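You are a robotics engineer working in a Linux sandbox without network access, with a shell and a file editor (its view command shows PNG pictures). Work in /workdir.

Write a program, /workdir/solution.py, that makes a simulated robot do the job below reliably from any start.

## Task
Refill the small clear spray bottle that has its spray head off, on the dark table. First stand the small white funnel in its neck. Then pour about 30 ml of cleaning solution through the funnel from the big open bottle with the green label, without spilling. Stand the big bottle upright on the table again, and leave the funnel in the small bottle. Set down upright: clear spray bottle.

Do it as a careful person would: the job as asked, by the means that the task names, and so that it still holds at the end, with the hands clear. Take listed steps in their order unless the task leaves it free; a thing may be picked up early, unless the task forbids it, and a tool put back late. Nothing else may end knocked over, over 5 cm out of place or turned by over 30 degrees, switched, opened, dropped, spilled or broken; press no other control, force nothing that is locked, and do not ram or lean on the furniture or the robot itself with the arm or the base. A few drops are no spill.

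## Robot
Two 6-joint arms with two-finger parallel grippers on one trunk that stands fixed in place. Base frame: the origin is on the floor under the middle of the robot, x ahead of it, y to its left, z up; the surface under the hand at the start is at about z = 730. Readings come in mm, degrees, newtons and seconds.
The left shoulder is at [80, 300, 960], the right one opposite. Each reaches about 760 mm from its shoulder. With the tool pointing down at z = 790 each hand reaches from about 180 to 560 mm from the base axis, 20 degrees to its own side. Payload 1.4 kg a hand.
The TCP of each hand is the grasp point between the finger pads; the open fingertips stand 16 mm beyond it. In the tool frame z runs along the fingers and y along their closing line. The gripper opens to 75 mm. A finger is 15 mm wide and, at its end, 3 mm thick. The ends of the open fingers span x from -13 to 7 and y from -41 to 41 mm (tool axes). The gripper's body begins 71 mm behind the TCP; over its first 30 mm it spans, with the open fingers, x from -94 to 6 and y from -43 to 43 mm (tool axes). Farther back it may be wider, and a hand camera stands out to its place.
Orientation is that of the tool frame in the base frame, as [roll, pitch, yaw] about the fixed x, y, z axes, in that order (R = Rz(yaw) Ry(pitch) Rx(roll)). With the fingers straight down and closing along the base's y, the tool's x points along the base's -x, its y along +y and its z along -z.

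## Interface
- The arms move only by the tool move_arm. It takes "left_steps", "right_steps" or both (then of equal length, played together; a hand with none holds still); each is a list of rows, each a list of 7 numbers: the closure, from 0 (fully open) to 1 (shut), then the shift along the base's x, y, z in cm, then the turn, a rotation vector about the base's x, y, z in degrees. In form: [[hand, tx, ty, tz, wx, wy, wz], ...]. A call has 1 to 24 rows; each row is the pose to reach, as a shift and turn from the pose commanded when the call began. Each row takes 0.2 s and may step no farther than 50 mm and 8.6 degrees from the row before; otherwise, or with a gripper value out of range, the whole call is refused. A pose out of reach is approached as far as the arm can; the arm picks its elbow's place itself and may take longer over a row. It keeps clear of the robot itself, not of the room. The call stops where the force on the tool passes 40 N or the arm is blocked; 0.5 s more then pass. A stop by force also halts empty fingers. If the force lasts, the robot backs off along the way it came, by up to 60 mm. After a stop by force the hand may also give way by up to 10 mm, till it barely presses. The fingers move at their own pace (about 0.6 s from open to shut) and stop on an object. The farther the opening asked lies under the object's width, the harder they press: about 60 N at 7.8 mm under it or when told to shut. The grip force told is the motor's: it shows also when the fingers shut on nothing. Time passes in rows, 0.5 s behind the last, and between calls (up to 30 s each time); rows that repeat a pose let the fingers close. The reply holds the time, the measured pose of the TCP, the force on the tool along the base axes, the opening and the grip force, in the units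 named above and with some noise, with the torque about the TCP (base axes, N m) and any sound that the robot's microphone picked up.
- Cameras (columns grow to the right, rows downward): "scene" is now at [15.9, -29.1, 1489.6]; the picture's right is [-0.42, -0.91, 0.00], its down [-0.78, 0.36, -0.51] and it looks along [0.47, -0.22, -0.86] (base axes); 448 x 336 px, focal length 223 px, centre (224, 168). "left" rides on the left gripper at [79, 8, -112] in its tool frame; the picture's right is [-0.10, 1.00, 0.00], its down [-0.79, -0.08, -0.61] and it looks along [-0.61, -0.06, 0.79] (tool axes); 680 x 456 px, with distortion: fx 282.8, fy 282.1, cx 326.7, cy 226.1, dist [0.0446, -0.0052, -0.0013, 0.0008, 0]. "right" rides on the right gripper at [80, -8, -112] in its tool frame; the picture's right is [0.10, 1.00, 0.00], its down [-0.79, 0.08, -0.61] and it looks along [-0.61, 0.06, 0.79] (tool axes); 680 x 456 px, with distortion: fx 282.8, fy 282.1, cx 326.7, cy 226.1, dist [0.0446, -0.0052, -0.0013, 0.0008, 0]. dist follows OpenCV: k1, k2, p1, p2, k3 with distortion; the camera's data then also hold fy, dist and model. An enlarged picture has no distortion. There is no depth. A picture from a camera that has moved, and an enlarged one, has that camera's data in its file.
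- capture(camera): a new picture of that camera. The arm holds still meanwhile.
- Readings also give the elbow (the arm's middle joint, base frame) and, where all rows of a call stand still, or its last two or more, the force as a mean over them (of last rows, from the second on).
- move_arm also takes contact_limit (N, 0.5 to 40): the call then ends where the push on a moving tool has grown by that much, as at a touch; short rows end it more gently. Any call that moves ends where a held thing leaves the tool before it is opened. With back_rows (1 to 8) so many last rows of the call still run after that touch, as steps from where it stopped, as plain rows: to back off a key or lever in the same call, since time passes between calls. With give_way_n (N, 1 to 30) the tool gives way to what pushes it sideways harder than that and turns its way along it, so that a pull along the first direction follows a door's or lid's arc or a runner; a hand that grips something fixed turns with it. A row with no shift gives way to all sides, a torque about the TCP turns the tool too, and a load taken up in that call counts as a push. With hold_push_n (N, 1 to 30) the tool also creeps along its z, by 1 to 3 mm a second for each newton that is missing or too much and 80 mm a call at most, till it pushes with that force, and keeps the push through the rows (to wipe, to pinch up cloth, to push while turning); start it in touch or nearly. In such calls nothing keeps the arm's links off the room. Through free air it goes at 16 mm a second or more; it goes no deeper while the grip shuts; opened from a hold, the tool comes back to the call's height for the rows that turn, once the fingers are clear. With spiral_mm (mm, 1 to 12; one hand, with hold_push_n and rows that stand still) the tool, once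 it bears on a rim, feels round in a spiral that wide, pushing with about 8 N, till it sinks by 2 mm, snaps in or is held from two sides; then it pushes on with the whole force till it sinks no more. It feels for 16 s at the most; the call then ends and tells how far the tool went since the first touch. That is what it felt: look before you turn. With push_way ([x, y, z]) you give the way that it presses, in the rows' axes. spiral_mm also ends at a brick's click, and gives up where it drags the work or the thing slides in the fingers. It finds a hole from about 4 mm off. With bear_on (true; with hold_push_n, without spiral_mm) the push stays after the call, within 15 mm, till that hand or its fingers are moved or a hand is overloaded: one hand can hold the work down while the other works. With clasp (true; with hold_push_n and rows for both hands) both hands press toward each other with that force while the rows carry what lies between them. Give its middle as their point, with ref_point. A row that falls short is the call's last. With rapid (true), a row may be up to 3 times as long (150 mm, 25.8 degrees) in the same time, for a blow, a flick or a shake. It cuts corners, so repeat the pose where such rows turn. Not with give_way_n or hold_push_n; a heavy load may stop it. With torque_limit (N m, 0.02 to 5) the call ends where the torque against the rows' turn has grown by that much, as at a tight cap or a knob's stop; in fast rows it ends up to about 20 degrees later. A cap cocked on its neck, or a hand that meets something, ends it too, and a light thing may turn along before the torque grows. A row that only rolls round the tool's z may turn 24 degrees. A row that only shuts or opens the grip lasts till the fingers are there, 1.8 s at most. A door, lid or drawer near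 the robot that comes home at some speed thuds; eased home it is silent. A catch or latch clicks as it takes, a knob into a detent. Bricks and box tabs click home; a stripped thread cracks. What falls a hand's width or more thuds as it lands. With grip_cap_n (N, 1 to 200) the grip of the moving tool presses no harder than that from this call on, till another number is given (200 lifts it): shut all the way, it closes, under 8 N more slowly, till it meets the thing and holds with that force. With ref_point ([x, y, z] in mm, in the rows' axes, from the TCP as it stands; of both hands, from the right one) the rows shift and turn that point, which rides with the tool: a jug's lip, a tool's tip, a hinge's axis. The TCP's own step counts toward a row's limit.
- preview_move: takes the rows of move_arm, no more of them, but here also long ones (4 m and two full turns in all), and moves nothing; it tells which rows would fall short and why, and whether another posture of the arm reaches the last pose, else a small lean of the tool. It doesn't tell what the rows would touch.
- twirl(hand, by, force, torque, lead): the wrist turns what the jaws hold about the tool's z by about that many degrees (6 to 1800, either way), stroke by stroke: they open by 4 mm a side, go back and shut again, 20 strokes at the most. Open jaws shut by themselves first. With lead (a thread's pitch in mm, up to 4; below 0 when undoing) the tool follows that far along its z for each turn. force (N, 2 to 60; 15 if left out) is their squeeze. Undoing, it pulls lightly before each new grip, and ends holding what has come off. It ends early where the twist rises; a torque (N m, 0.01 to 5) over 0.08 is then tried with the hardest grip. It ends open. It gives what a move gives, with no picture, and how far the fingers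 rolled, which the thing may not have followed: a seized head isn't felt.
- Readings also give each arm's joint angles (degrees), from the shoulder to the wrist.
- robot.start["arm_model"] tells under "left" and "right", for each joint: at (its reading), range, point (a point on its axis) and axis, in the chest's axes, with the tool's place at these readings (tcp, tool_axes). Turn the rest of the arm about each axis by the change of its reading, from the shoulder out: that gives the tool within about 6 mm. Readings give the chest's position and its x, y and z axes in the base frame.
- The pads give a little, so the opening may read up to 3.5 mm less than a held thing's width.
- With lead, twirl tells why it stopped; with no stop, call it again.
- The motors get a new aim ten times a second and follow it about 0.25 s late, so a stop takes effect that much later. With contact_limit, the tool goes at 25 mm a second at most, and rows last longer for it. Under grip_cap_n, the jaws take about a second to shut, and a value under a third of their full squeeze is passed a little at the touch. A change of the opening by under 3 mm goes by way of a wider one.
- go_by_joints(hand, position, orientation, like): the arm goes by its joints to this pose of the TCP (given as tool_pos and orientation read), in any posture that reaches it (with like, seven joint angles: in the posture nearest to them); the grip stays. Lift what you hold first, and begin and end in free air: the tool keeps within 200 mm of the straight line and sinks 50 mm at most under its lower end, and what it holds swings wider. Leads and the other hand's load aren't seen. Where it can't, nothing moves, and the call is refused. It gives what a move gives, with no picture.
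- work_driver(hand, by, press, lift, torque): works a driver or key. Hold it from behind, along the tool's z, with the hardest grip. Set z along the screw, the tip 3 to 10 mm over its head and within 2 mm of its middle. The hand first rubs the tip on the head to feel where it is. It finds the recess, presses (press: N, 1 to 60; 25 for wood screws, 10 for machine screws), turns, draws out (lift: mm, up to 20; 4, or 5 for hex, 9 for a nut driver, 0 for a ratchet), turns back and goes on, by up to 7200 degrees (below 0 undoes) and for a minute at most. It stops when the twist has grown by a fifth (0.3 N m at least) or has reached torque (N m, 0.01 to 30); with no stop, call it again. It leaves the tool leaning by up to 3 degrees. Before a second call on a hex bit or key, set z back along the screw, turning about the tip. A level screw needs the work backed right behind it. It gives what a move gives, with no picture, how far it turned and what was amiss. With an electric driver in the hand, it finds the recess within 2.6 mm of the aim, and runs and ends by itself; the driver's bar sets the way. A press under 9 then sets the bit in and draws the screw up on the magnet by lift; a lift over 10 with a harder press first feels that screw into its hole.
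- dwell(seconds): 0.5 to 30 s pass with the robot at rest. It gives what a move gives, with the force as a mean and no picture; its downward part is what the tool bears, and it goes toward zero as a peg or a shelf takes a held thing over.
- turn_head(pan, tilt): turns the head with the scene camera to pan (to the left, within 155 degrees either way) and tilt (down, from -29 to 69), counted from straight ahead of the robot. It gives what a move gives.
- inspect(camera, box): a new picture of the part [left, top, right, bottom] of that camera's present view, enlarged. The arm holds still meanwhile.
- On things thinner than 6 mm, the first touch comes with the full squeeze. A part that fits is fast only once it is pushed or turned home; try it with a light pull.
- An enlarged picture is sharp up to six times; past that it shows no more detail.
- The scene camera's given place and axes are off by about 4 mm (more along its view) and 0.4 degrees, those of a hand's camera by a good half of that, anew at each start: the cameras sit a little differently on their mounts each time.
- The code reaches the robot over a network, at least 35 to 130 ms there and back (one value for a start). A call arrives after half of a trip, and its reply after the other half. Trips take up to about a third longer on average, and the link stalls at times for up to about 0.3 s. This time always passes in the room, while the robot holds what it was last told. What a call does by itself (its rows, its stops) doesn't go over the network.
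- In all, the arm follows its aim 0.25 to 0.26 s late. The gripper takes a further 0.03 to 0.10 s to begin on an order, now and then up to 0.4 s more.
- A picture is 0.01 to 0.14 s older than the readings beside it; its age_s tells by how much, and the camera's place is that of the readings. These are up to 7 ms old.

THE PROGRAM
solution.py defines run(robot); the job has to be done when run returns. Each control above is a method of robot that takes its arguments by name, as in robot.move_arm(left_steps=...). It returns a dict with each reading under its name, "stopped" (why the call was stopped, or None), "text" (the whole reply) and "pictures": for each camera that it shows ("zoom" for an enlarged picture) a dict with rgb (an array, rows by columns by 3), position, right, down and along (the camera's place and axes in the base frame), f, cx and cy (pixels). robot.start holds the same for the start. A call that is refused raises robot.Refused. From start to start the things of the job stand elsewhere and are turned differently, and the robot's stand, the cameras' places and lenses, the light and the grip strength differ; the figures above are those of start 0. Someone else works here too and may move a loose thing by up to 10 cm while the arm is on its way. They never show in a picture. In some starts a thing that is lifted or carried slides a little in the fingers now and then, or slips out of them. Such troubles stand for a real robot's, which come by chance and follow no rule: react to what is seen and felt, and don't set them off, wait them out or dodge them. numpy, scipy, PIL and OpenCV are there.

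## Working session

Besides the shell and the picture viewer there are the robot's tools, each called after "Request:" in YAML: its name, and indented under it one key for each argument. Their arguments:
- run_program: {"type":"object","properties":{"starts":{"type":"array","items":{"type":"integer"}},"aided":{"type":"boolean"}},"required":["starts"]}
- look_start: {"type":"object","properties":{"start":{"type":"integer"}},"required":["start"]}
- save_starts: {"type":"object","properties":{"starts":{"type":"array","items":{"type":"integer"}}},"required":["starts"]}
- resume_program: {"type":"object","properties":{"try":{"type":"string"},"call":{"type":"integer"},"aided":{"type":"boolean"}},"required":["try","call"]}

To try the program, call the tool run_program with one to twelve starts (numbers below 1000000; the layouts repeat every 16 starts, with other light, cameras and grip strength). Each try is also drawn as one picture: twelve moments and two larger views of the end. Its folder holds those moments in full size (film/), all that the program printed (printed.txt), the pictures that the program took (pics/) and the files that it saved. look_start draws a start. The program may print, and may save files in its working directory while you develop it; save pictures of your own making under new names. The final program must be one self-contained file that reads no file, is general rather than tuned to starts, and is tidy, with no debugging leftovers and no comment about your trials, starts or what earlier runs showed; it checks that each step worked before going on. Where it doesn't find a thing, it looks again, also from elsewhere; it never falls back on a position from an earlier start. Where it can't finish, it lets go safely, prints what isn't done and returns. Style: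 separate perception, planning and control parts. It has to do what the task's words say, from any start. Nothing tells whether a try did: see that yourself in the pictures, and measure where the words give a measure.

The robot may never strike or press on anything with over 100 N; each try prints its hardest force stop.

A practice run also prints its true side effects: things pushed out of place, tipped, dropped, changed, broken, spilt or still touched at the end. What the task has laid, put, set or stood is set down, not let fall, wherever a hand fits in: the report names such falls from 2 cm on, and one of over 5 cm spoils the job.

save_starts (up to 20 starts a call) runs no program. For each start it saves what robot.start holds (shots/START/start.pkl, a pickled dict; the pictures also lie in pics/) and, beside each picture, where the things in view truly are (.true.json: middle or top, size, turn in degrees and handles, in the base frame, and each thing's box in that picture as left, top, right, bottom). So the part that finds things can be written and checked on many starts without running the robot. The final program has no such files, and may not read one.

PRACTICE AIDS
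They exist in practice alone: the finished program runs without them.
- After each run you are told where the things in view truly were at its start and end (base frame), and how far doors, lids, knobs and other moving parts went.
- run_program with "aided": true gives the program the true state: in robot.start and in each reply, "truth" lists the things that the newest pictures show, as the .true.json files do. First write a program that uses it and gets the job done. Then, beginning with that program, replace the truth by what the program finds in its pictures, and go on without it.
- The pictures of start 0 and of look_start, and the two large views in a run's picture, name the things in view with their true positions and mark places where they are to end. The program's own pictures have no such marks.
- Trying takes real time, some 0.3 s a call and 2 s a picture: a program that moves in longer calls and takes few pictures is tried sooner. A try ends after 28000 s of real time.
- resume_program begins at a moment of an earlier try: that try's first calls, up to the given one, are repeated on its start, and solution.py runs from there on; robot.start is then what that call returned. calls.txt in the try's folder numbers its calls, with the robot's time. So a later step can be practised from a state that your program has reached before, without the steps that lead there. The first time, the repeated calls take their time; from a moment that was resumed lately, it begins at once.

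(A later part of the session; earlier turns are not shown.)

View /tmp/m41.png

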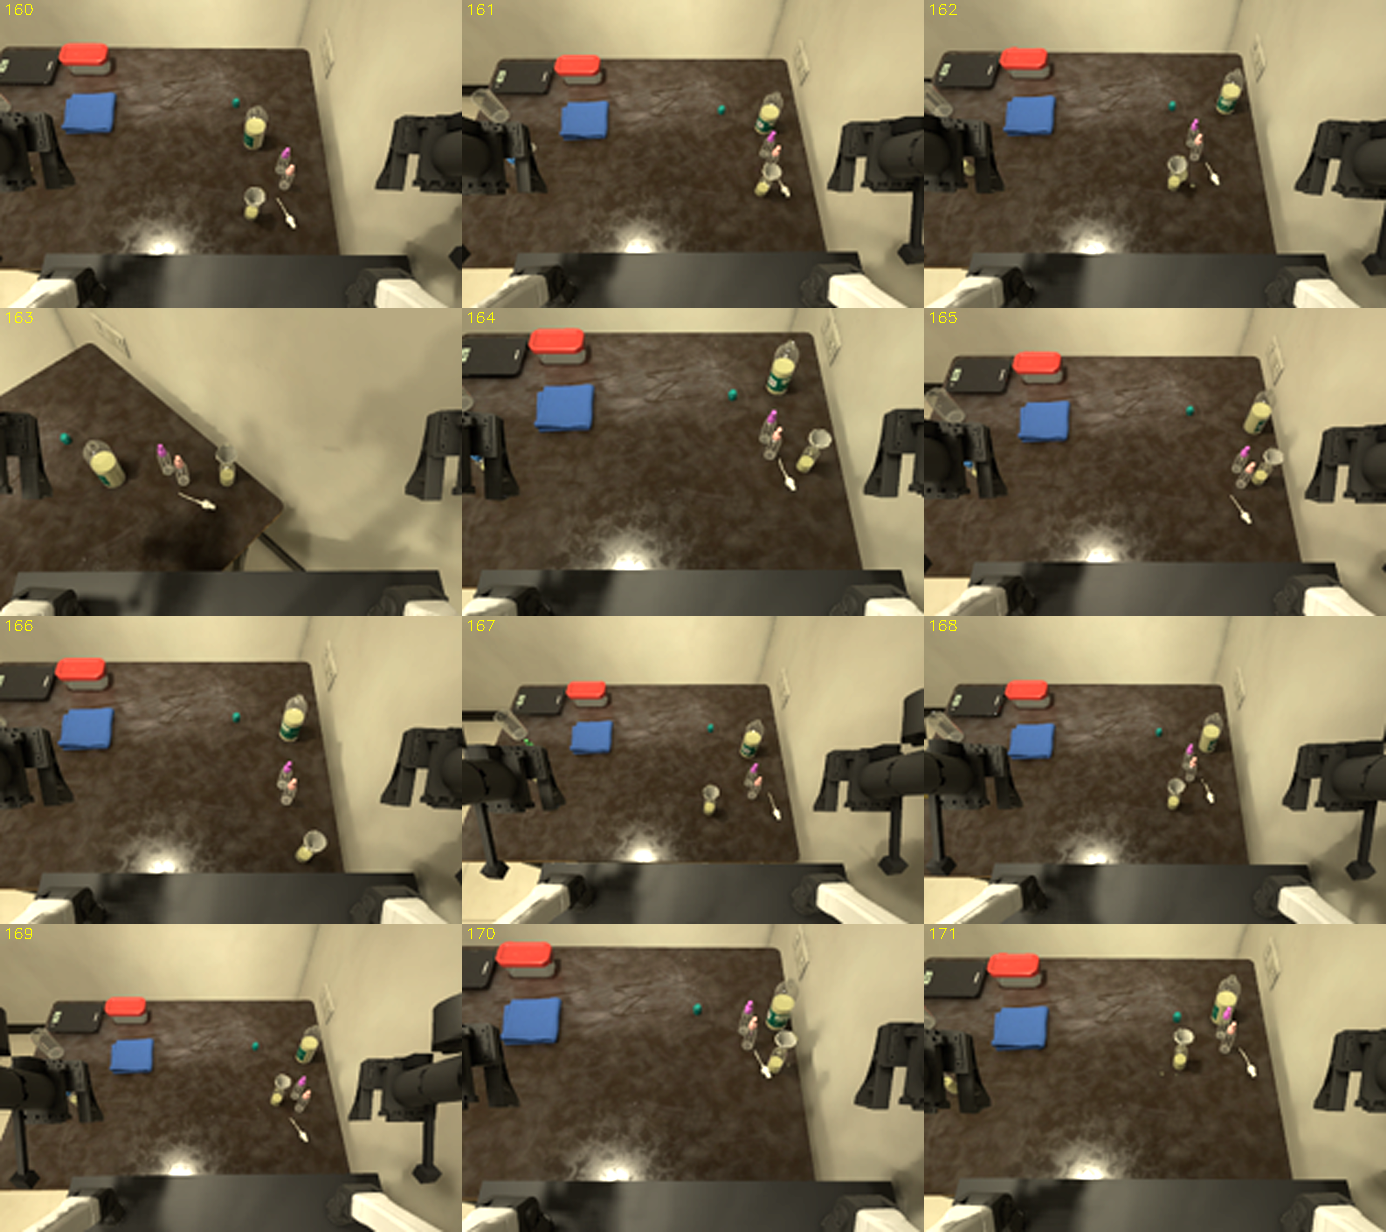

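Request:
run_program:
  starts: [172,173,174,175,176,177,178,179,180,181,182,183]

```text
start 172: the program ran to its end; ended at 207 s after 194 calls; force stops 0; side effects: none; picture: runs/042_start172/film.png
truly, at the start (base frame, mm): small white funnel middle [358.0, 188.0, 760.0], turned 158.0 degrees; white-topped spray bottle middle [483.0, 66.0, 777.0], turned -79.0 degrees; solution bottle middle [528.0, 299.0, 808.0], turned -23.0 degrees; dark table top [253.0, 595.0, 730.0], turned -135.0 degrees; pink spray button middle [473.0, 146.0, 837.0], slid to -0.0 (shut 0.0, open 5.0); pink spray head middle [473.0, 146.0, 805.0], turned -95.0 degrees; purple spray button middle [508.0, 192.0, 837.0], slid to -0.0 (shut 0.0, open 5.0); purple spray head middle [508.0, 192.0, 805.0], turned 15.0 degrees; white spray button middle [383.0, 48.0, 740.0], slid to -0.0 (shut 0.0, open 5.0); dip tube of the white head middle [410.0, 126.0, 736.0], turned to 0.1 degrees (shut -32.0, open 32.0); pink-topped spray bottle middle [473.0, 146.0, 776.0], turned -95.0 degrees; white spray head middle [393.0, 78.0, 740.0], turned 161.0 degrees; dip tube of the pink head middle [474.0, 150.0, 756.0], turned to -0.1 degrees (shut -32.0, open 32.0); purple-topped spray bottle middle [508.0, 192.0, 776.0], turned 15.0 degrees; dip tube of the purple head middle [506.0, 189.0, 756.0], turned to -0.1 degrees (shut -32.0, open 32.0)
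truly, at the end (base frame, mm): small white funnel middle [483.0, 66.0, 828.0], turned 134.0 degrees; white-topped spray bottle middle [483.0, 66.0, 777.0], turned -79.0 degrees; solution bottle middle [529.0, 299.0, 808.0], turned -18.0 degrees; dark table top [253.0, 595.0, 730.0], turned -135.0 degrees; pink spray button middle [473.0, 146.0, 837.0], slid to -0.0 (shut 0.0, open 5.0); purple spray button middle [508.0, 192.0, 837.0], slid to -0.0 (shut 0.0, open 5.0); pink spray head middle [473.0, 146.0, 805.0], turned -95.0 degrees; purple spray head middle [508.0, 192.0, 805.0], turned 15.0 degrees; pink-topped spray bottle middle [473.0, 146.0, 776.0], turned -95.0 degrees; dip tube of the white head middle [410.0, 126.0, 736.0], turned to 0.1 degrees (shut -32.0, open 32.0); purple-topped spray bottle middle [508.0, 192.0, 776.0], turned 15.0 degrees; dip tube of the pink head middle [474.0, 150.0, 756.0], turned to -0.1 degrees (shut -32.0, open 32.0)
truly, parts that move: pink spray button slides from 0 (shut) to 5 (open) mm: -0 at the start, -0 to -0 on the way, -0 at the end; purple spray button slides from 0 (shut) to 5 (open) mm: -0 at the start, -0 to -0 on the way, -0 at the end; white spray button slides from 0 (shut) to 5 (open) mm: -0 at the start, -0 to -0 on the way, -0 at the end; dip tube of the white head turns from -32 (shut) to 32 (open) degrees: 0.1 at the start, 0.1 to 0.1 on the way, 0.1 at the end; dip tube of the pink head turns from -32 (shut) to 32 (open) degrees: -0.1 at the start, -0.1 to -0.1 on the way, -0.1 at the end; dip tube of the purple head turns from -32 (shut) to 32 (open) degrees: -0.1 at the start, -0.1 to -0.1 on the way, -0.1 at the end; flip lid of the solution bottle turns from 0 (shut) to 150 (open) degrees: -0 at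 the start, -0 to -0 on the way, -0 at the end
Trouble: the funnel isn't where it was.
Done: the funnel stands in the spray bottle, which holds about 27 ml.

start 173: the program ran to its end; ended at 197 s after 198 calls; force stops 0; side effects: none; picture: runs/042_start173/film.png
truly, at the start (base frame, mm): small white funnel middle [364.0, -25.0, 760.0], turned 17.0 degrees; white-topped spray bottle middle [496.0, -96.0, 777.0], turned -83.0 degrees; solution bottle middle [704.0, -269.0, 808.0], turned 170.0 degrees; dark table top [650.0, 292.0, 730.0], turned 180.0 degrees; pink spray button middle [462.0, -181.0, 837.0], slid to -0.0 (shut 0.0, open 5.0); pink spray head middle [462.0, -181.0, 805.0], turned -140.0 degrees; white spray button middle [360.0, -258.0, 740.0], slid to -0.0 (shut 0.0, open 5.0); purple spray button middle [519.0, -173.0, 837.0], slid to -0.0 (shut 0.0, open 5.0); white spray head middle [391.0, -250.0, 740.0], turned 104.0 degrees; purple spray head middle [519.0, -173.0, 805.0], turned -30.0 degrees; pink-topped spray bottle middle [462.0, -181.0, 776.0], turned -140.0 degrees; dip tube of the pink head middle [465.0, -179.0, 756.0], turned to -0.1 degrees (shut -32.0, open 32.0); dip tube of the white head middle [440.0, -234.0, 741.0], turned to -0.1 degrees (shut -32.0, open 32.0); purple-topped spray bottle middle [519.0, -173.0, 776.0], turned -30.0 degrees; dip tube of the purple head middle [515.0, -175.0, 756.0], turned to -0.1 degrees (shut -32.0, open 32.0)
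truly, at the end (base frame, mm): small white funnel middle [496.0, -96.0, 828.0], turned 6.0 degrees; white-topped spray bottle middle [496.0, -96.0, 777.0], turned -83.0 degrees; solution bottle middle [706.0, -271.0, 808.0], turned 171.0 degrees; dark table top [650.0, 292.0, 730.0], turned 180.0 degrees; pink spray button middle [462.0, -181.0, 837.0], slid to -0.0 (shut 0.0, open 5.0); white spray button middle [360.0, -258.0, 740.0], slid to -0.0 (shut 0.0, open 5.0); pink spray head middle [462.0, -181.0, 805.0], turned -140.0 degrees; white spray head middle [391.0, -250.0, 740.0], turned 104.0 degrees; purple spray button middle [519.0, -173.0, 837.0], slid to -0.0 (shut 0.0, open 5.0); dip tube of the white head middle [440.0, -234.0, 741.0], turned to -0.1 degrees (shut -32.0, open 32.0); pink-topped spray bottle middle [462.0, -181.0, 776.0], turned -140.0 degrees; purple spray head middle [519.0, -173.0, 805.0], turned -30.0 degrees; dip tube of the pink head middle [465.0, -179.0, 756.0], turned to -0.1 degrees (shut -32.0, open 32.0)
truly, parts that move: pink spray button slides from 0 (shut) to 5 (open) mm: -0 at the start, -0 to -0 on the way, -0 at the end; white spray button slides from 0 (shut) to 5 (open) mm: -0 at the start, -0 to -0 on the way, -0 at the end; purple spray button slides from 0 (shut) to 5 (open) mm: -0 at the start, -0 to -0 on the way, -0 at the end; dip tube of the pink head turns from -32 (shut) to 32 (open) degrees: -0.1 at the start, -0.1 to -0.1 on the way, -0.1 at the end; dip tube of the white head turns from -32 (shut) to 32 (open) degrees: -0.1 at the start, -0.1 to -0.1 on the way, -0.1 at the end; dip tube of the purple head turns from -32 (shut) to 32 (open) degrees: -0.1 at the start, -0.1 to -0.1 on the way, -0.1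 at the end; flip lid of the solution bottle turns from 0 (shut) to 150 (open) degrees: -0 at the start, -0 to -0 on the way, -0 at the end
Done: the funnel stands in the spray bottle, which holds about 32 ml.

start 174: the program ran to its end; ended at 172 s after 179 calls; force stops 0; side effects: none; picture: runs/042_start174/film.png
truly, at the start (base frame, mm): small white funnel middle [480.0, -115.0, 760.0], turned 177.0 degrees; white-topped spray bottle middle [515.0, -209.0, 777.0], turned -49.0 degrees; solution bottle middle [737.0, -209.0, 808.0], turned -90.0 degrees; dark table top [600.0, 242.0, 730.0], turned 180.0 degrees; pink spray button middle [534.0, -318.0, 837.0], slid to -0.0 (shut 0.0, open 5.0); white spray button middle [421.0, -333.0, 741.0], slid to -0.0 (shut 0.0, open 5.0); pink spray head middle [534.0, -318.0, 805.0], turned -140.0 degrees; white spray head middle [453.0, -327.0, 740.0], turned 99.0 degrees; purple spray button middle [589.0, -309.0, 837.0], slid to -0.0 (shut 0.0, open 5.0); pink-topped spray bottle middle [534.0, -318.0, 776.0], turned -140.0 degrees; dip tube of the white head middle [502.0, -314.0, 738.0], turned to -0.0 degrees (shut -32.0, open 32.0); purple spray head middle [589.0, -309.0, 805.0], turned -30.0 degrees; dip tube of the pink head middle [537.0, -316.0, 756.0], turned to -0.0 degrees (shut -32.0, open 32.0); blue spray button middle [470.0, 600.0, 837.0], slid to -0.0 (shut 0.0, open 5.0); blue spray head middle [470.0, 600.0, 805.0], turned 0.0 degrees; purple-topped spray bottle middle [589.0, -309.0, 776.0], turned -30.0 degrees
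truly, at the end (base frame, mm): small white funnel middle [515.0, -209.0, 828.0], turned 179.0 degrees; white-topped spray bottle middle [515.0, -209.0, 777.0], turned -49.0 degrees; solution bottle middle [738.0, -209.0, 808.0], turned -92.0 degrees; dark table top [600.0, 242.0, 730.0], turned 180.0 degrees; pink spray button middle [534.0, -318.0, 837.0], slid to -0.0 (shut 0.0, open 5.0); white spray button middle [421.0, -333.0, 741.0], slid to -0.0 (shut 0.0, open 5.0); pink spray head middle [534.0, -318.0, 805.0], turned -140.0 degrees; white spray head middle [453.0, -327.0, 740.0], turned 99.0 degrees; purple spray button middle [589.0, -309.0, 837.0], slid to -0.0 (shut 0.0, open 5.0); pink-topped spray bottle middle [534.0, -318.0, 776.0], turned -140.0 degrees
truly, parts that move: pink spray button slides from 0 (shut) to 5 (open) mm: -0 at the start, -0 to -0 on the way, -0 at the end; white spray button slides from 0 (shut) to 5 (open) mm: -0 at the start, -0 to -0 on the way, -0 at the end; purple spray button slides from 0 (shut) to 5 (open) mm: -0 at the start, -0 to -0 on the way, -0 at the end; dip tube of the white head turns from -32 (shut) to 32 (open) degrees: -0 at the start, -0 to -0 on the way, -0 at the end; dip tube of the pink head turns from -32 (shut) to 32 (open) degrees: -0 at the start, -0 to -0 on the way, -0 at the end; blue spray button slides from 0 (shut) to 5 (open) mm: -0 at the start, -0 to -0 on the way, -0 at the end; dip tube of the purple head turns from -32 (shut) to 32 (open) degrees: -0.1 at the start, -0.1 to -0.1 on the way, -0.1 at the end; flip lid of the solution bottle turns from 0 (shut) to 150 (open) degrees: -0 at the start, -0 to -0 on the way, -0 at the end
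Done: the funnel stands in the spray bottle, which holds about 27 ml.

start 175: the program ran to its end; ended at 268 s after 228 calls; force stops 0; side effects: none; picture: runs/042_start175/film.png
truly, at the start (base frame, mm): small white funnel middle [373.0, -209.0, 760.0], turned 146.0 degrees; white-topped spray bottle middle [409.0, -364.0, 777.0], turned 30.0 degrees; solution bottle middle [740.0, -258.0, 808.0], turned 37.0 degrees; dark table top [650.0, 192.0, 730.0], turned -180.0 degrees; white spray button middle [375.0, -341.0, 740.0], slid to -0.0 (shut 0.0, open 5.0); white spray head middle [352.0, -362.0, 740.0], turned 132.0 degrees; dip tube of the white head middle [313.0, -395.0, 737.0], turned to 0.3 degrees (shut -32.0, open 32.0); pink spray head middle [583.0, -333.0, 805.0], turned -140.0 degrees; pink-topped spray bottle middle [583.0, -333.0, 776.0], turned -140.0 degrees; dip tube of the pink head middle [586.0, -331.0, 756.0], turned to -0.1 degrees (shut -32.0, open 32.0); purple-topped spray bottle middle [639.0, -324.0, 776.0], turned -30.0 degrees; dip tube of the purple head middle [635.0, -325.0, 756.0], turned to -0.1 degrees (shut -32.0, open 32.0); blue spray button middle [520.0, 550.0, 837.0], slid to -0.0 (shut 0.0, open 5.0); blue spray head middle [520.0, 550.0, 805.0], turned 0.0 degrees; blue-topped spray bottle middle [520.0, 550.0, 776.0], turned 0.0 degrees; green spray button middle [630.0, 570.0, 839.0], slid to -0.0 (shut 0.0, open 5.0)
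truly, at the end (base frame, mm): small white funnel middle [409.0, -364.0, 828.0], turned 6.0 degrees; white-topped spray bottle middle [409.0, -364.0, 777.0], turned 30.0 degrees; solution bottle middle [711.0, -258.0, 808.0], turned 42.0 degrees; dark table top [650.0, 192.0, 730.0], turned -180.0 degrees; dip tube of the white head middle [313.0, -395.0, 737.0], turned to 0.3 degrees (shut -32.0, open 32.0); white spray head middle [352.0, -362.0, 740.0], turned 132.0 degrees; white spray button middle [375.0, -341.0, 740.0], slid to -0.0 (shut 0.0, open 5.0); pink spray button middle [583.0, -333.0, 837.0], slid to -0.0 (shut 0.0, open 5.0); pink spray head middle [583.0, -333.0, 805.0], turned -140.0 degrees
truly, parts that move: white spray button slides from 0 (shut) to 5 (open) mm: -0 at the start, -0 to -0 on the way, -0 at the end; dip tube of the white head turns from -32 (shut) to 32 (open) degrees: 0.3 at the start, 0.3 to 0.3 on the way, 0.3 at the end; dip tube of the pink head turns from -32 (shut) to 32 (open) degrees: -0.1 at the start, -0.1 to -0.1 on the way, -0.1 at the end; dip tube of the purple head turns from -32 (shut) to 32 (open) degrees: -0.1 at the start, -0.1 to -0.1 on the way, -0.1 at the end; blue spray button slides from 0 (shut) to 5 (open) mm: -0 at the start, -0 to -0 on the way, -0 at the end; green spray button slides from 0 (shut) to 5 (open) mm: -0 at the start, -0 to -0 on the way, -0 at the end; pink spray button slides from 0 (shut) to 5 (open) mm: -0 at the start, -0 to -0 on the way, -0 at the end; flip lid of the solution bottle turns from 0 (shut) to 150 (open) degrees: -0 at the start, -0 to -0 on the way, -0 at the end
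Trouble: the funnel isn't where it was.
Done: the funnel stands in the spray bottle, which holds about 30 ml.

start 176: the program ran to its end; ended at 231 s after 203 calls; force stops 0; side effects: none; picture: runs/042_start176/film.png
truly, at the start (base frame, mm): small white funnel middle [412.0, -72.0, 760.0], turned 173.0 degrees; white-topped spray bottle middle [318.0, -72.0, 777.0], turned -176.0 degrees; solution bottle middle [583.0, -88.0, 808.0], turned 130.0 degrees; dark table top [600.0, 292.0, 730.0], turned 180.0 degrees; pink spray button middle [419.0, -181.0, 837.0], slid to -0.0 (shut 0.0, open 5.0); pink spray head middle [419.0, -181.0, 805.0], turned -140.0 degrees; white spray button middle [280.0, -197.0, 740.0], slid to -0.0 (shut 0.0, open 5.0); white spray head middle [309.0, -184.0, 740.0], turned 115.0 degrees; purple spray button middle [476.0, -173.0, 837.0], slid to -0.0 (shut 0.0, open 5.0); dip tube of the white head middle [356.0, -164.0, 736.0], turned to 0.1 degrees (shut -32.0, open 32.0); purple spray head middle [476.0, -173.0, 805.0], turned -30.0 degrees; pink-topped spray bottle middle [419.0, -181.0, 776.0], turned -140.0 degrees; dip tube of the pink head middle [422.0, -179.0, 756.0], turned to -0.1 degrees (shut -32.0, open 32.0); purple-topped spray bottle middle [476.0, -173.0, 776.0], turned -30.0 degrees; dip tube of the purple head middle [472.0, -175.0, 756.0], turned to -0.1 degrees (shut -32.0, open 32.0); blue spray button middle [470.0, 650.0, 837.0], slid to -0.0 (shut 0.0, open 5.0)
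truly, at the end (base frame, mm): small white funnel middle [318.0, -72.0, 828.0], turned -174.0 degrees; white-topped spray bottle middle [318.0, -72.0, 777.0], turned -176.0 degrees; solution bottle middle [573.0, -104.0, 808.0], turned 173.0 degrees; dark table top [600.0, 292.0, 730.0], turned 180.0 degrees; pink spray button middle [419.0, -181.0, 837.0], slid to -0.0 (shut 0.0, open 5.0); pink spray head middle [419.0, -181.0, 805.0], turned -140.0 degrees; white spray head middle [309.0, -184.0, 740.0], turned 115.0 degrees; purple spray button middle [476.0, -173.0, 837.0], slid to -0.0 (shut 0.0, open 5.0); purple spray head middle [476.0, -173.0, 805.0], turned -30.0 degrees; pink-topped spray bottle middle [419.0, -181.0, 776.0], turned -140.0 degrees; dip tube of the white head middle [356.0, -164.0, 736.0], turned to 0.1 degrees (shut -32.0, open 32.0); dip tube of the pink head middle [422.0, -179.0, 756.0], turned to -0.1 degrees (shut -32.0, open 32.0); purple-topped spray bottle middle [476.0, -173.0, 776.0], turned -30.0 degrees; dip tube of the purple head middle [472.0, -175.0, 756.0], turned to -0.1 degrees (shut -32.0, open 32.0)
truly, parts that move: pink spray button slides from 0 (shut) to 5 (open) mm: -0 at the start, -0 to -0 on the way, -0 at the end; white spray button slides from 0 (shut) to 5 (open) mm: -0 at the start, -0 to -0 on the way, -0 at the end; purple spray button slides from 0 (shut) to 5 (open) mm: -0 at the start, -0 to -0 on the way, -0 at the end; dip tube of the white head turns from -32 (shut) to 32 (open) degrees: 0.1 at the start, 0.1 to 0.1 on the way, 0.1 at the end; dip tube of the pink head turns from -32 (shut) to 32 (open) degrees: -0.1 at the start, -0.1 to -0.1 on the way, -0.1 at the end; dip tube of the purple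 head turns from -32 (shut) to 32 (open) degrees: -0.1 at the start, -0.1 to -0.1 on the way, -0.1 at the end; blue spray button slides from 0 (shut) to 5 (open) mm: -0 at the start, -0 to -0 on the way, -0 at the end; flip lid of the solution bottle turns from 0 (shut) to 150 (open) degrees: -0 at the start, -0 to -0 on the way, -0 at the end
Trouble: stopped in row 1 (right hand): the held thing left the tool; the commanded pose is now the measured one.
The solution bottle has slipped out of the fingers.
Done: the funnel stands in the spray bottle, which holds about 28 ml.

start 177: the program ran to its end; ended at 204 s after 194 calls; force stops 0; side effects: none; picture: runs/042_start177/film.png
truly, at the start (base frame, mm): small white funnel middle [311.0, -199.0, 760.0], turned 94.0 degrees; white-topped spray bottle middle [403.0, -244.0, 777.0], turned -152.0 degrees; solution bottle middle [678.0, -285.0, 808.0], turned -49.0 degrees; dark table top [600.0, 192.0, 730.0], turned -180.0 degrees; pink spray button middle [497.0, -281.0, 837.0], slid to -0.0 (shut 0.0, open 5.0); pink spray head middle [497.0, -281.0, 805.0], turned -140.0 degrees; white spray button middle [385.0, -331.0, 741.0], slid to -0.0 (shut 0.0, open 5.0); white spray head middle [415.0, -320.0, 740.0], turned -71.0 degrees; purple spray button middle [554.0, -273.0, 837.0], slid to -0.0 (shut 0.0, open 5.0); pink-topped spray bottle middle [497.0, -281.0, 776.0], turned -140.0 degrees; dip tube of the white head middle [464.0, -306.0, 737.0], turned to 0.0 degrees (shut -32.0, open 32.0); purple spray head middle [554.0, -273.0, 805.0], turned -30.0 degrees; dip tube of the pink head middle [500.0, -279.0, 756.0], turned to -0.1 degrees (shut -32.0, open 32.0); blue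 spray button middle [470.0, 550.0, 837.0], slid to -0.0 (shut 0.0, open 5.0); blue spray head middle [470.0, 550.0, 805.0], turned 0.0 degrees; purple-topped spray bottle middle [554.0, -273.0, 776.0], turned -30.0 degrees
truly, at the end (base frame, mm): small white funnel middle [403.0, -244.0, 828.0], turned 61.0 degrees; white-topped spray bottle middle [403.0, -244.0, 777.0], turned -152.0 degrees; solution bottle middle [678.0, -286.0, 808.0], turned -49.0 degrees; dark table top [600.0, 192.0, 730.0], turned -180.0 degrees; pink spray button middle [497.0, -281.0, 837.0], slid to -0.0 (shut 0.0, open 5.0); pink spray head middle [497.0, -281.0, 805.0], turned -140.0 degrees; white spray button middle [385.0, -331.0, 741.0], slid to -0.0 (shut 0.0, open 5.0); white spray head middle [415.0, -320.0, 740.0], turned -71.0 degrees; purple spray button middle [554.0, -273.0, 837.0], slid to -0.0 (shut 0.0, open 5.0); pink-topped spray bottle middle [497.0, -281.0, 776.0], turned -140.0 degrees; dip tube of the white head middle [464.0, -306.0, 737.0], turned to 0.0 degrees (shut -32.0, open 32.0); purple spray head middle [554.0, -273.0, 805.0], turned -30.0 degrees; dip tube of the pink head middle [500.0, -279.0, 756.0], turned to -0.1 degrees (shut -32.0, open 32.0); blue spray button middle [470.0, 550.0, 837.0], slid to -0.0 (shut 0.0, open 5.0); blue spray head middle [470.0, 550.0, 805.0], turned 0.0 degrees
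truly, parts that move: pink spray button slides from 0 (shut) to 5 (open) mm: -0 at the start, -0 to -0 on the way, -0 at the end; white spray button slides from 0 (shut) to 5 (open) mm: -0 at the start, -0 to -0 on the way, -0 at the end; purple spray button slides from 0 (shut) to 5 (open) mm: -0 at the start, -0 to -0 on the way, -0 at the end; dip tube of the white head turns from -32 (shut) to 32 (open) degrees: 0 at the start, 0 to 0 on the way, 0 at the end; dip tube of the pink head turns from -32 (shut) to 32 (open) degrees: -0.1 at the start, -0.1 to -0.1 on the way, -0.1 at the end; blue spray button slides from 0 (shut) to 5 (open) mm: -0 at the start, -0 to -0 on the way, -0 at the end; dip tube of the purple head turns from -32 (shut) to 32 (open) degrees: -0.1 at the start, -0.1 to -0.1 on the way, -0.1 at the end; flip lid of the solution bottle turns from 0 (shut) to 150 (open) degrees: -0 at the start, -0 to -0 on the way, -0 at the end
Done: the funnel stands in the spray bottle, which holds about 33 ml.

start 178: the program ran to its end; ended at 278 s after 234 calls; force stops 0; side effects: none; picture: runs/042_start178/film.png
truly, at the start (base frame, mm): small white funnel middle [274.0, 26.0, 760.0], turned -159.0 degrees; white-topped spray bottle middle [422.0, -76.0, 777.0], turned -60.0 degrees; solution bottle middle [780.0, -278.0, 808.0], turned -113.0 degrees; dark table top [600.0, 242.0, 730.0], turned -180.0 degrees; white spray button middle [428.0, -219.0, 740.0], slid to -0.0 (shut 0.0, open 5.0); pink spray button middle [533.0, -151.0, 837.0], slid to -0.0 (shut 0.0, open 5.0); white spray head middle [457.0, -207.0, 740.0], turned 111.0 degrees; pink spray head middle [533.0, -151.0, 805.0], turned -140.0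 degrees; blue spray button middle [470.0, 600.0, 837.0], slid to -0.0 (shut 0.0, open 5.0); blue spray head middle [470.0, 600.0, 805.0], turned 0.0 degrees; pink-topped spray bottle middle [533.0, -151.0, 776.0], turned -140.0 degrees; dip tube of the white head middle [504.0, -188.0, 736.0], turned to 0.4 degrees (shut -32.0, open 32.0); purple spray button middle [589.0, -142.0, 837.0], slid to -0.0 (shut 0.0, open 5.0); dip tube of the pink head middle [536.0, -149.0, 756.0], turned to -0.1 degrees (shut -32.0, open 32.0); purple spray head middle [589.0, -142.0, 805.0], turned -30.0 degrees; blue-topped spray bottle middle [470.0, 600.0, 776.0], turned 0.0 degrees
truly, at the end (base frame, mm): small white funnel middle [422.0, -76.0, 828.0], turned 151.0 degrees; white-topped spray bottle middle [422.0, -76.0, 777.0], turned -60.0 degrees; solution bottle middle [769.0, -278.0, 808.0], turned -115.0 degrees; dark table top [600.0, 242.0, 730.0], turned -180.0 degrees; white spray button middle [428.0, -219.0, 740.0], slid to -0.0 (shut 0.0, open 5.0); white spray head middle [457.0, -207.0, 740.0], turned 111.0 degrees; pink spray button middle [533.0, -151.0, 837.0], slid to -0.0 (shut 0.0, open 5.0); pink spray head middle [533.0, -151.0, 805.0], turned -140.0 degrees
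truly, parts that move: white spray button slides from 0 (shut) to 5 (open) mm: -0 at the start, -0 to -0 on the way, -0 at the end; pink spray button slides from 0 (shut) to 5 (open) mm: -0 at the start, -0 to -0 on the way, -0 at the end; blue spray button slides from 0 (shut) to 5 (open) mm: -0 at the start, -0 to -0 on the way, -0 at the end; dip tube of the white head turns from -32 (shut) to 32 (open) degrees: 0.4 at the start, 0.4 to 0.4 on the way, 0.4 at the end; purple spray button slides from 0 (shut) to 5 (open) mm: -0 at the start, -0 to -0 on the way, -0 at the end; dip tube of the pink head turns from -32 (shut) to 32 (open) degrees: -0.1 at the start, -0.1 to -0.1 on the way, -0.1 at the end; dip tube of the purple head turns from -32 (shut) to 32 (open) degrees: -0.1 at the start, -0.1 to -0.1 on the way, -0.1 at the end; flip lid of the solution bottle turns from 0 (shut) to 150 (open) degrees: -0 at the start, -0 to -0 on the way, -0 at the end
Trouble: the fingers can't be brought round the solution bottle.
Done: the funnel stands in the spray bottle, which holds about 31 ml.

start 179: the program ran to its end; ended at 247 s after 240 calls; force stops 0; side effects: none; picture: runs/042_start179/film.png
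truly, at the start (base frame, mm): small white funnel middle [362.0, 208.0, 760.0], turned 26.0 degrees; white-topped spray bottle middle [451.0, 3.0, 777.0], turned 51.0 degrees; solution bottle middle [476.0, 317.0, 808.0], turned 151.0 degrees; dark table top [253.0, 595.0, 730.0], turned -135.0 degrees; pink spray button middle [450.0, 124.0, 837.0], slid to -0.0 (shut 0.0, open 5.0); pink spray head middle [450.0, 124.0, 805.0], turned -95.0 degrees; purple spray button middle [485.0, 170.0, 837.0], slid to -0.0 (shut 0.0, open 5.0); purple spray head middle [485.0, 170.0, 805.0], turned 15.0 degrees; white spray button middle [366.0, 41.0, 740.0], slid to -0.0 (shut 0.0, open 5.0); pink-topped spray bottle middle [450.0, 124.0, 776.0], turned -95.0 degrees; dip tube of the white head middle [399.0, 117.0, 737.0], turned to 0.3 degrees (shut -32.0, open 32.0); white spray head middle [378.0, 70.0, 740.0], turned -22.0 degrees; dip tube of the pink head middle [451.0, 127.0, 756.0], turned to -0.1 degrees (shut -32.0, open 32.0); purple-topped spray bottle middle [485.0, 170.0, 776.0], turned 15.0 degrees; dip tube of the purple head middle [483.0, 166.0, 756.0], turned to -0.1 degrees (shut -32.0, open 32.0)
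truly, at the end (base frame, mm): small white funnel middle [451.0, 3.0, 828.0], turned 45.0 degrees; white-topped spray bottle middle [451.0, 3.0, 777.0], turned 51.0 degrees; solution bottle middle [478.0, 317.0, 808.0], turned 150.0 degrees; dark table top [253.0, 595.0, 730.0], turned -135.0 degrees; pink spray button middle [450.0, 124.0, 837.0], slid to -0.0 (shut 0.0, open 5.0); purple spray button middle [485.0, 170.0, 837.0], slid to -0.0 (shut 0.0, open 5.0); pink spray head middle [450.0, 124.0, 805.0], turned -95.0 degrees; purple spray head middle [485.0, 170.0, 805.0], turned 15.0 degrees; pink-topped spray bottle middle [450.0, 124.0, 776.0], turned -95.0 degrees; dip tube of the white head middle [399.0, 117.0, 737.0], turned to 0.3 degrees (shut -32.0, open 32.0); purple-topped spray bottle middle [485.0, 170.0, 776.0], turned 15.0 degrees; dip tube of the pink head middle [451.0, 127.0, 756.0], turned to -0.1 degrees (shut -32.0, open 32.0); dip tube of the purple head middle [483.0, 166.0, 756.0], turned to -0.1 degrees (shut -32.0, open 32.0)
truly, parts that move: pink spray button slides from 0 (shut) to 5 (open) mm: -0 at the start, -0 to -0 on the way, -0 at the end; purple spray button slides from 0 (shut) to 5 (open) mm: -0 at the start, -0 to -0 on the way, -0 at the end; white spray button slides from 0 (shut) to 5 (open) mm: -0 at the start, -0 to -0 on the way, -0 at the end; dip tube of the white head turns from -32 (shut) to 32 (open) degrees: 0.3 at the start, 0.3 to 0.3 on the way, 0.3 at the end; dip tube of the pink head turns from -32 (shut) to 32 (open) degrees: -0.1 at the start, -0.1 to -0.1 on the way, -0.1 at the end; dip tube of the purple head turns from -32 (shut) to 32 (open) degrees: -0.1 at the start, -0.1 to -0.1 on the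 way, -0.1 at the end; flip lid of the solution bottle turns from 0 (shut) to 150 (open) degrees: -0 at the start, -0 to -0 on the way, -0 at the end
Trouble: the funnel isn't where it was.
Done: the funnel stands in the spray bottle, which holds about 31 ml.

start 180: the program ran to its end; ended at 195 s after 183 calls; force stops 0; side effects: none; picture: runs/042_start180/film.png
truly, at the start (base frame, mm): small white funnel middle [348.0, -4.0, 760.0], turned 159.0 degrees; white-topped spray bottle middle [494.0, -319.0, 777.0], turned -149.0 degrees; solution bottle middle [787.0, -275.0, 808.0], turned -52.0 degrees; dark table top [600.0, 192.0, 730.0], turned 180.0 degrees; pink spray button middle [533.0, -227.0, 837.0], slid to -0.0 (shut 0.0, open 5.0); white spray button middle [420.0, -278.0, 740.0], slid to -0.0 (shut 0.0, open 5.0); pink spray head middle [533.0, -227.0, 805.0], turned -140.0 degrees; white spray head middle [449.0, -268.0, 740.0], turned -70.0 degrees; blue spray button middle [470.0, 550.0, 837.0], slid to -0.0 (shut 0.0, open 5.0); dip tube of the white head middle [499.0, -254.0, 739.0], turned to 0.1 degrees (shut -32.0, open 32.0); purple spray button middle [589.0, -218.0, 837.0], slid to -0.0 (shut 0.0, open 5.0); pink-topped spray bottle middle [533.0, -227.0, 776.0], turned -140.0 degrees; blue spray head middle [470.0, 550.0, 805.0], turned 0.0 degrees; purple spray head middle [589.0, -218.0, 805.0], turned -30.0 degrees; dip tube of the pink head middle [536.0, -225.0, 756.0], turned to -0.1 degrees (shut -32.0, open 32.0); blue-topped spray bottle middle [470.0, 550.0, 776.0], turned 0.0 degrees
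truly, at the end (base frame, mm): small white funnel middle [494.0, -319.0, 828.0], turned 111.0 degrees; white-topped spray bottle middle [494.0, -319.0, 777.0], turned -149.0 degrees; solution bottle middle [776.0, -279.0, 808.0], turned -49.0 degrees; dark table top [600.0, 192.0, 730.0], turned 180.0 degrees; white spray button middle [420.0, -278.0, 740.0], slid to -0.0 (shut 0.0, open 5.0); pink spray button middle [533.0, -227.0, 837.0], slid to -0.0 (shut 0.0, open 5.0); white spray head middle [449.0, -268.0, 740.0], turned -70.0 degrees; pink spray head middle [533.0, -227.0, 805.0], turned -140.0 degrees; blue spray button middle [470.0, 550.0, 837.0], slid to -0.0 (shut 0.0, open 5.0); blue spray head middle [470.0, 550.0, 805.0], turned 0.0 degrees
truly, parts that move: pink spray button slides from 0 (shut) to 5 (open) mm: -0 at the start, -0 to -0 on the way, -0 at the end; white spray button slides from 0 (shut) to 5 (open) mm: -0 at the start, -0 to -0 on the way, -0 at the end; blue spray button slides from 0 (shut) to 5 (open) mm: -0 at the start, -0 to -0 on the way, -0 at the end; dip tube of the white head turns from -32 (shut) to 32 (open) degrees: 0.1 at the start, 0.1 to 0.1 on the way, 0.1 at the end; purple spray button slides from 0 (shut) to 5 (open) mm: -0 at the start, -0 to -0 on the way, -0 at the end; dip tube of the pink head turns from -32 (shut) to 32 (open) degrees: -0.1 at the start, -0.1 to -0.1 on the way, -0.1 at the end; dip tube of the purple head turns from -32 (shut) to 32 (open) degrees: -0.1 at the start, -0.1 to -0.1 on the way, -0.1 at the end; flip lid of the solution bottle turns from 0 (shut) to 150 (open) degrees: -0 at the start, -0 to -0 on the way, -0 at the end
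Done: the funnel stands in the spray bottle, which holds about 32 ml.

start 181: the program ran to its end; ended at 287 s after 251 calls; force stops 0; side effects: none; picture: runs/042_start181/film.png
truly, at the start (base frame, mm): small white funnel middle [404.0, -175.0, 760.0], turned 34.0 degrees; white-topped spray bottle middle [468.0, -337.0, 777.0], turned -92.0 degrees; solution bottle middle [686.0, -351.0, 808.0], turned 37.0 degrees; dark table top [600.0, 192.0, 730.0], turned -180.0 degrees; pink spray button middle [452.0, -281.0, 837.0], slid to -0.0 (shut 0.0, open 5.0); pink spray head middle [452.0, -281.0, 805.0], turned -140.0 degrees; white spray button middle [319.0, -286.0, 740.0], slid to -0.0 (shut 0.0, open 5.0); white spray head middle [347.0, -272.0, 740.0], turned 116.0 degrees; purple spray button middle [509.0, -273.0, 837.0], slid to -0.0 (shut 0.0, open 5.0); purple spray head middle [509.0, -273.0, 805.0], turned -30.0 degrees; pink-topped spray bottle middle [452.0, -281.0, 776.0], turned -140.0 degrees; dip tube of the white head middle [393.0, -251.0, 736.0], turned to 0.1 degrees (shut -32.0, open 32.0); dip tube of the pink head middle [455.0, -279.0, 756.0], turned to -0.1 degrees (shut -32.0, open 32.0); purple-topped spray bottle middle [509.0, -273.0, 776.0], turned -30.0 degrees; blue spray button middle [470.0, 550.0, 837.0], slid to -0.0 (shut 0.0, open 5.0); dip tube of the purple head middle [505.0, -274.0, 756.0], turned to -0.1 degrees (shut -32.0, open 32.0)
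truly, at the end (base frame, mm): small white funnel middle [468.0, -337.0, 828.0], turned -164.0 degrees; white-topped spray bottle middle [468.0, -337.0, 777.0], turned -93.0 degrees; solution bottle middle [688.0, -349.0, 808.0], turned 37.0 degrees; dark table top [600.0, 192.0, 730.0], turned -180.0 degrees; pink spray button middle [452.0, -281.0, 837.0], slid to -0.0 (shut 0.0, open 5.0); pink spray head middle [452.0, -281.0, 805.0], turned -140.0 degrees; white spray head middle [347.0, -272.0, 740.0], turned 116.0 degrees; purple spray button middle [509.0, -273.0, 837.0], slid to -0.0 (shut 0.0, open 5.0); purple spray head middle [509.0, -273.0, 805.0], turned -30.0 degrees; pink-topped spray bottle middle [452.0, -281.0, 776.0], turned -140.0 degrees; dip tube of the white head middle [393.0, -251.0, 736.0], turned to 0.1 degrees (shut -32.0, open 32.0); dip tube of the pink head middle [455.0, -279.0, 756.0], turned to -0.1 degrees (shut -32.0, open 32.0); purple-topped spray bottle middle [509.0, -273.0, 776.0], turned -30.0 degrees; blue spray button middle [470.0, 550.0, 837.0], slid to -0.0 (shut 0.0, open 5.0); dip tube of the purple head middle [505.0, -274.0, 756.0], turned to -0.1 degrees (shut -32.0, open 32.0); blue spray head middle [470.0, 550.0, 805.0], turned 0.0 degrees
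truly, parts that move: pink spray button slides from 0 (shut) to 5 (open) mm: -0 at the start, -0 to -0 on the way, -0 at the end; white spray button slides from 0 (shut) to 5 (open) mm: -0 at the start, -0 to -0 on the way, -0 at the end; purple spray button slides from 0 (shut) to 5 (open) mm: -0 at the start, -0 to -0 on the way, -0 at the end; dip tube of the white head turns from -32 (shut) to 32 (open) degrees: 0.1 at the start, 0.1 to 0.1 on the way, 0.1 at the end; dip tube of the pink head turns from -32 (shut) to 32 (open) degrees: -0.1 at the start, -0.1 to -0.1 on the way, -0.1 at the end; blue spray button slides from 0 (shut) to 5 (open) mm: -0 at the start, -0 to -0 on the way, -0 at the end; dip tube of the purple head turns from -32 (shut) to 32 (open) degrees: -0.1 at the start, -0.1 to -0.1 on the way, -0.1 at the end; flip lid of the solution bottle turns from 0 (shut) to 150 (open) degrees: -0 at the start, -0 to -0 on the way, -0 at the end
Trouble: the funnel isn't where it was.
Done: the funnel stands in the spray bottle, which holds about 31 ml.

start 182: the program ran to its end; ended at 191 s after 203 calls; force stops 0; side effects: none; picture: runs/042_start182/film.png
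truly, at the start (base frame, mm): small white funnel middle [288.0, -67.0, 760.0], turned -94.0 degrees; white-topped spray bottle middle [242.0, -213.0, 777.0], turned -39.0 degrees; solution bottle middle [680.0, -210.0, 808.0], turned -148.0 degrees; dark table top [600.0, 292.0, 730.0], turned -180.0 degrees; pink spray button middle [423.0, -181.0, 837.0], slid to -0.0 (shut 0.0, open 5.0); pink spray head middle [423.0, -181.0, 805.0], turned -140.0 degrees; purple spray button middle [480.0, -173.0, 837.0], slid to -0.0 (shut 0.0, open 5.0); purple spray head middle [480.0, -173.0, 805.0], turned -30.0 degrees; pink-topped spray bottle middle [423.0, -181.0, 776.0], turned -140.0 degrees; dip tube of the pink head middle [426.0, -179.0, 756.0], turned to -0.1 degrees (shut -32.0, open 32.0); purple-topped spray bottle middle [480.0, -173.0, 776.0], turned -30.0 degrees; dip tube of the purple head middle [476.0, -174.0, 756.0], turned to -0.1 degrees (shut -32.0, open 32.0); blue spray button middle [470.0, 650.0, 837.0], slid to -0.0 (shut 0.0, open 5.0); blue spray head middle [470.0, 650.0, 805.0], turned 0.0 degrees
truly, at the end (base frame, mm): small white funnel middle [242.0, -213.0, 828.0], turned -139.0 degrees; white-topped spray bottle middle [242.0, -213.0, 777.0], turned -39.0 degrees; solution bottle middle [681.0, -205.0, 808.0], turned -148.0 degrees; dark table top [600.0, 292.0, 730.0], turned -180.0 degrees; pink spray button middle [423.0, -181.0, 837.0], slid to -0.0 (shut 0.0, open 5.0); pink spray head middle [423.0, -181.0, 805.0], turned -140.0 degrees; purple spray button middle [480.0, -173.0, 837.0], slid to -0.0 (shut 0.0, open 5.0); purple spray head middle [480.0, -173.0, 805.0], turned -30.0 degrees; pink-topped spray bottle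 middle [423.0, -181.0, 776.0], turned -140.0 degrees; dip tube of the pink head middle [426.0, -179.0, 756.0], turned to -0.1 degrees (shut -32.0, open 32.0); purple-topped spray bottle middle [480.0, -173.0, 776.0], turned -30.0 degrees; dip tube of the purple head middle [476.0, -174.0, 756.0], turned to -0.1 degrees (shut -32.0, open 32.0)
truly, parts that move: pink spray button slides from 0 (shut) to 5 (open) mm: -0 at the start, -0 to -0 on the way, -0 at the end; purple spray button slides from 0 (shut) to 5 (open) mm: -0 at the start, -0 to -0 on the way, -0 at the end; dip tube of the pink head turns from -32 (shut) to 32 (open) degrees: -0.1 at the start, -0.1 to -0.1 on the way, -0.1 at the end; dip tube of the purple head turns from -32 (shut) to 32 (open) degrees: -0.1 at the start, -0.1 to -0.1 on the way, -0.1 at the end; blue spray button slides from 0 (shut) to 5 (open) mm: -0 at the start, -0 to -0 on the way, -0 at the end; white spray button slides from 0 (shut) to 5 (open) mm: -0 at the start, -0 to -0 on the way, -0 at the end; flip lid of the solution bottle turns from 0 (shut) to 150 (open) degrees: -0 at the start, -0 to -0 on the way, -0 at the end
Done: the funnel stands in the spray bottle, which holds about 32 ml.

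start 183: the program ran to its end; ended at 187 s after 188 calls; force stops 0; side effects: none; picture: runs/042_start183/film.png
truly, at the start (base frame, mm): small white funnel middle [263.0, 68.0, 760.0], turned 57.0 degrees; white-topped spray bottle middle [399.0, -62.0, 777.0], turned 127.0 degrees; solution bottle middle [675.0, -236.0, 808.0], turned -28.0 degrees; dark table top [650.0, 242.0, 730.0], turned 180.0 degrees; pink spray button middle [464.0, -231.0, 837.0], slid to -0.0 (shut 0.0, open 5.0); pink spray head middle [464.0, -231.0, 805.0], turned -140.0 degrees; purple spray button middle [521.0, -223.0, 837.0], slid to -0.0 (shut 0.0, open 5.0); purple spray head middle [521.0, -223.0, 805.0], turned -30.0 degrees; pink-topped spray bottle middle [464.0, -231.0, 776.0], turned -140.0 degrees; white spray button middle [365.0, -319.0, 740.0], slid to -0.0 (shut 0.0, open 5.0); white spray head middle [396.0, -312.0, 740.0], turned -77.0 degrees; dip tube of the pink head middle [467.0, -229.0, 756.0], turned to -0.1 degrees (shut -32.0, open 32.0); purple-topped spray bottle middle [521.0, -223.0, 776.0], turned -30.0 degrees; dip tube of the purple head middle [517.0, -225.0, 756.0], turned to -0.1 degrees (shut -32.0, open 32.0); blue spray button middle [520.0, 600.0, 837.0], slid to -0.0 (shut 0.0, open 5.0); blue spray head middle [520.0, 600.0, 805.0], turned 0.0 degrees
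truly, at the end (base frame, mm): small white funnel middle [399.0, -62.0, 828.0], turned 12.0 degrees; white-topped spray bottle middle [399.0, -62.0, 777.0], turned 127.0 degrees; solution bottle middle [677.0, -236.0, 808.0], turned -28.0 degrees; dark table top [650.0, 242.0, 730.0], turned 180.0 degrees; pink spray button middle [464.0, -231.0, 837.0], slid to -0.0 (shut 0.0, open 5.0); pink spray head middle [464.0, -231.0, 805.0], turned -140.0 degrees; white spray button middle [365.0, -319.0, 740.0], slid to -0.0 (shut 0.0, open 5.0); white spray head middle [396.0, -312.0, 740.0], turned -77.0 degrees; purple spray button middle [521.0, -223.0, 837.0], slid to -0.0 (shut 0.0, open 5.0); pink-topped spray bottle middle [464.0, -231.0, 776.0], turned -140.0 degrees; purple spray head middle [521.0, -223.0, 805.0], turned -30.0 degrees; dip tube of the white head middle [445.0, -300.0, 744.0], turned to -0.3 degrees (shut -32.0, open 32.0); dip tube of the pink head middle [467.0, -229.0, 756.0], turned to -0.1 degrees (shut -32.0, open 32.0); purple-topped spray bottle middle [521.0, -223.0, 776.0], turned -30.0 degrees; dip tube of the purple head middle [517.0, -225.0, 756.0], turned to -0.1 degrees (shut -32.0, open 32.0)
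truly, parts that move: pink spray button slides from 0 (shut) to 5 (open) mm: -0 at the start, -0 to -0 on the way, -0 at the end; purple spray button slides from 0 (shut) to 5 (open) mm: -0 at the start, -0 to -0 on the way, -0 at the end; white spray button slides from 0 (shut) to 5 (open) mm: -0 at the start, -0 to -0 on the way, -0 at the end; dip tube of the pink head turns from -32 (shut) to 32 (open) degrees: -0.1 at the start, -0.1 to -0.1 on the way, -0.1 at the end; dip tube of the purple head turns from -32 (shut) to 32 (open) degrees: -0.1 at the start, -0.1 to -0.1 on the way, -0.1 at the end; blue spray button slides from 0 (shut) to 5 (open) mm: -0 at the start, -0 to -0 on the way, -0 at the end; dip tube of the white head turns from -32 (shut) to 32 (open) degrees: -0.3 at the start, -0.3 to -0.3 on the way, -0.3 at the end; flip lid of the solution bottle turns from 0 (shut) to 150 (open) degrees: -0 at the start, -0 to -0 on the way, -0 at the end
Done: the funnel stands in the spray bottle, which holds about 31 ml.
```

```bash
cd /workdir; ls runs/042_start172/; ls runs/042_start172/pics | grep png | tail -30; tail -40 runs/042_start172/calls.txt | cut -c1-200; cat runs/042_start172/pics/$(ls runs/042_start172/pics | grep json | tail -1)
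```

```text
calls.txt
film
film.png
pics
printed.txt
solution.py
161_zoom.png
162_zoom.png
164_zoom.png
165_zoom.png
167_zoom.png
168_zoom.png
170_zoom.png
171_zoom.png
174_zoom.png
175_zoom.png
177_zoom.png
178_zoom.png
180_zoom.png
181_zoom.png
183_zoom.png
184_zoom.png
188_zoom.png
191_zoom.png
196_zoom.png
199_zoom.png
210_zoom.png
211_zoom.png
212_zoom.png
213_zoom.png
214_zoom.png
215_zoom.png
216_zoom.png
217_zoom.png
218_zoom.png
219_zoom.png
155 157.8 s move_arm
156 157.8 s inspect
157 157.9 s inspect
158 158.9 s move_arm
159 159.0 s inspect
160 159.1 s inspect
161 160.1 s move_arm
162 160.2 s inspect
163 160.3 s inspect
164 161.7 s move_arm
165 165.3 s dwell
166 165.4 s inspect
167 167.4 s move_arm
168 170.4 s move_arm
169 170.5 s inspect
170 175.1 s move_arm
171 179.2 s move_arm
172 183.1 s move_arm
173 183.2 s inspect
174 186.5 s move_arm
175 186.5 s inspect
176 188.2 s move_arm
177 189.7 s move_arm
178 190.7 s move_arm
179 192.9 s move_arm
180 195.3 s move_arm
181 199.1 s move_arm
182 201.5 s move_arm
183 205.5 s move_arm
184 206.6 s turn_head
185 206.6 s inspect
186 206.7 s inspect
187 206.8 s inspect
188 206.8 s inspect
189 206.9 s inspect
190 206.9 s inspect
191 207.0 s inspect
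192 207.1 s inspect
193 207.1 s inspect
194 207.2 s inspect
{"position": [10.5, -0.1, 1479.1], "right": [-0.001, -1.0, 0.0], "down": [-0.9316, 0.001, -0.3635], "along": [0.3635, -0.0004, -0.9316], "f": 816.6, "cx": -220.0, "cy": 0.0, "age_s": 0.037}
```

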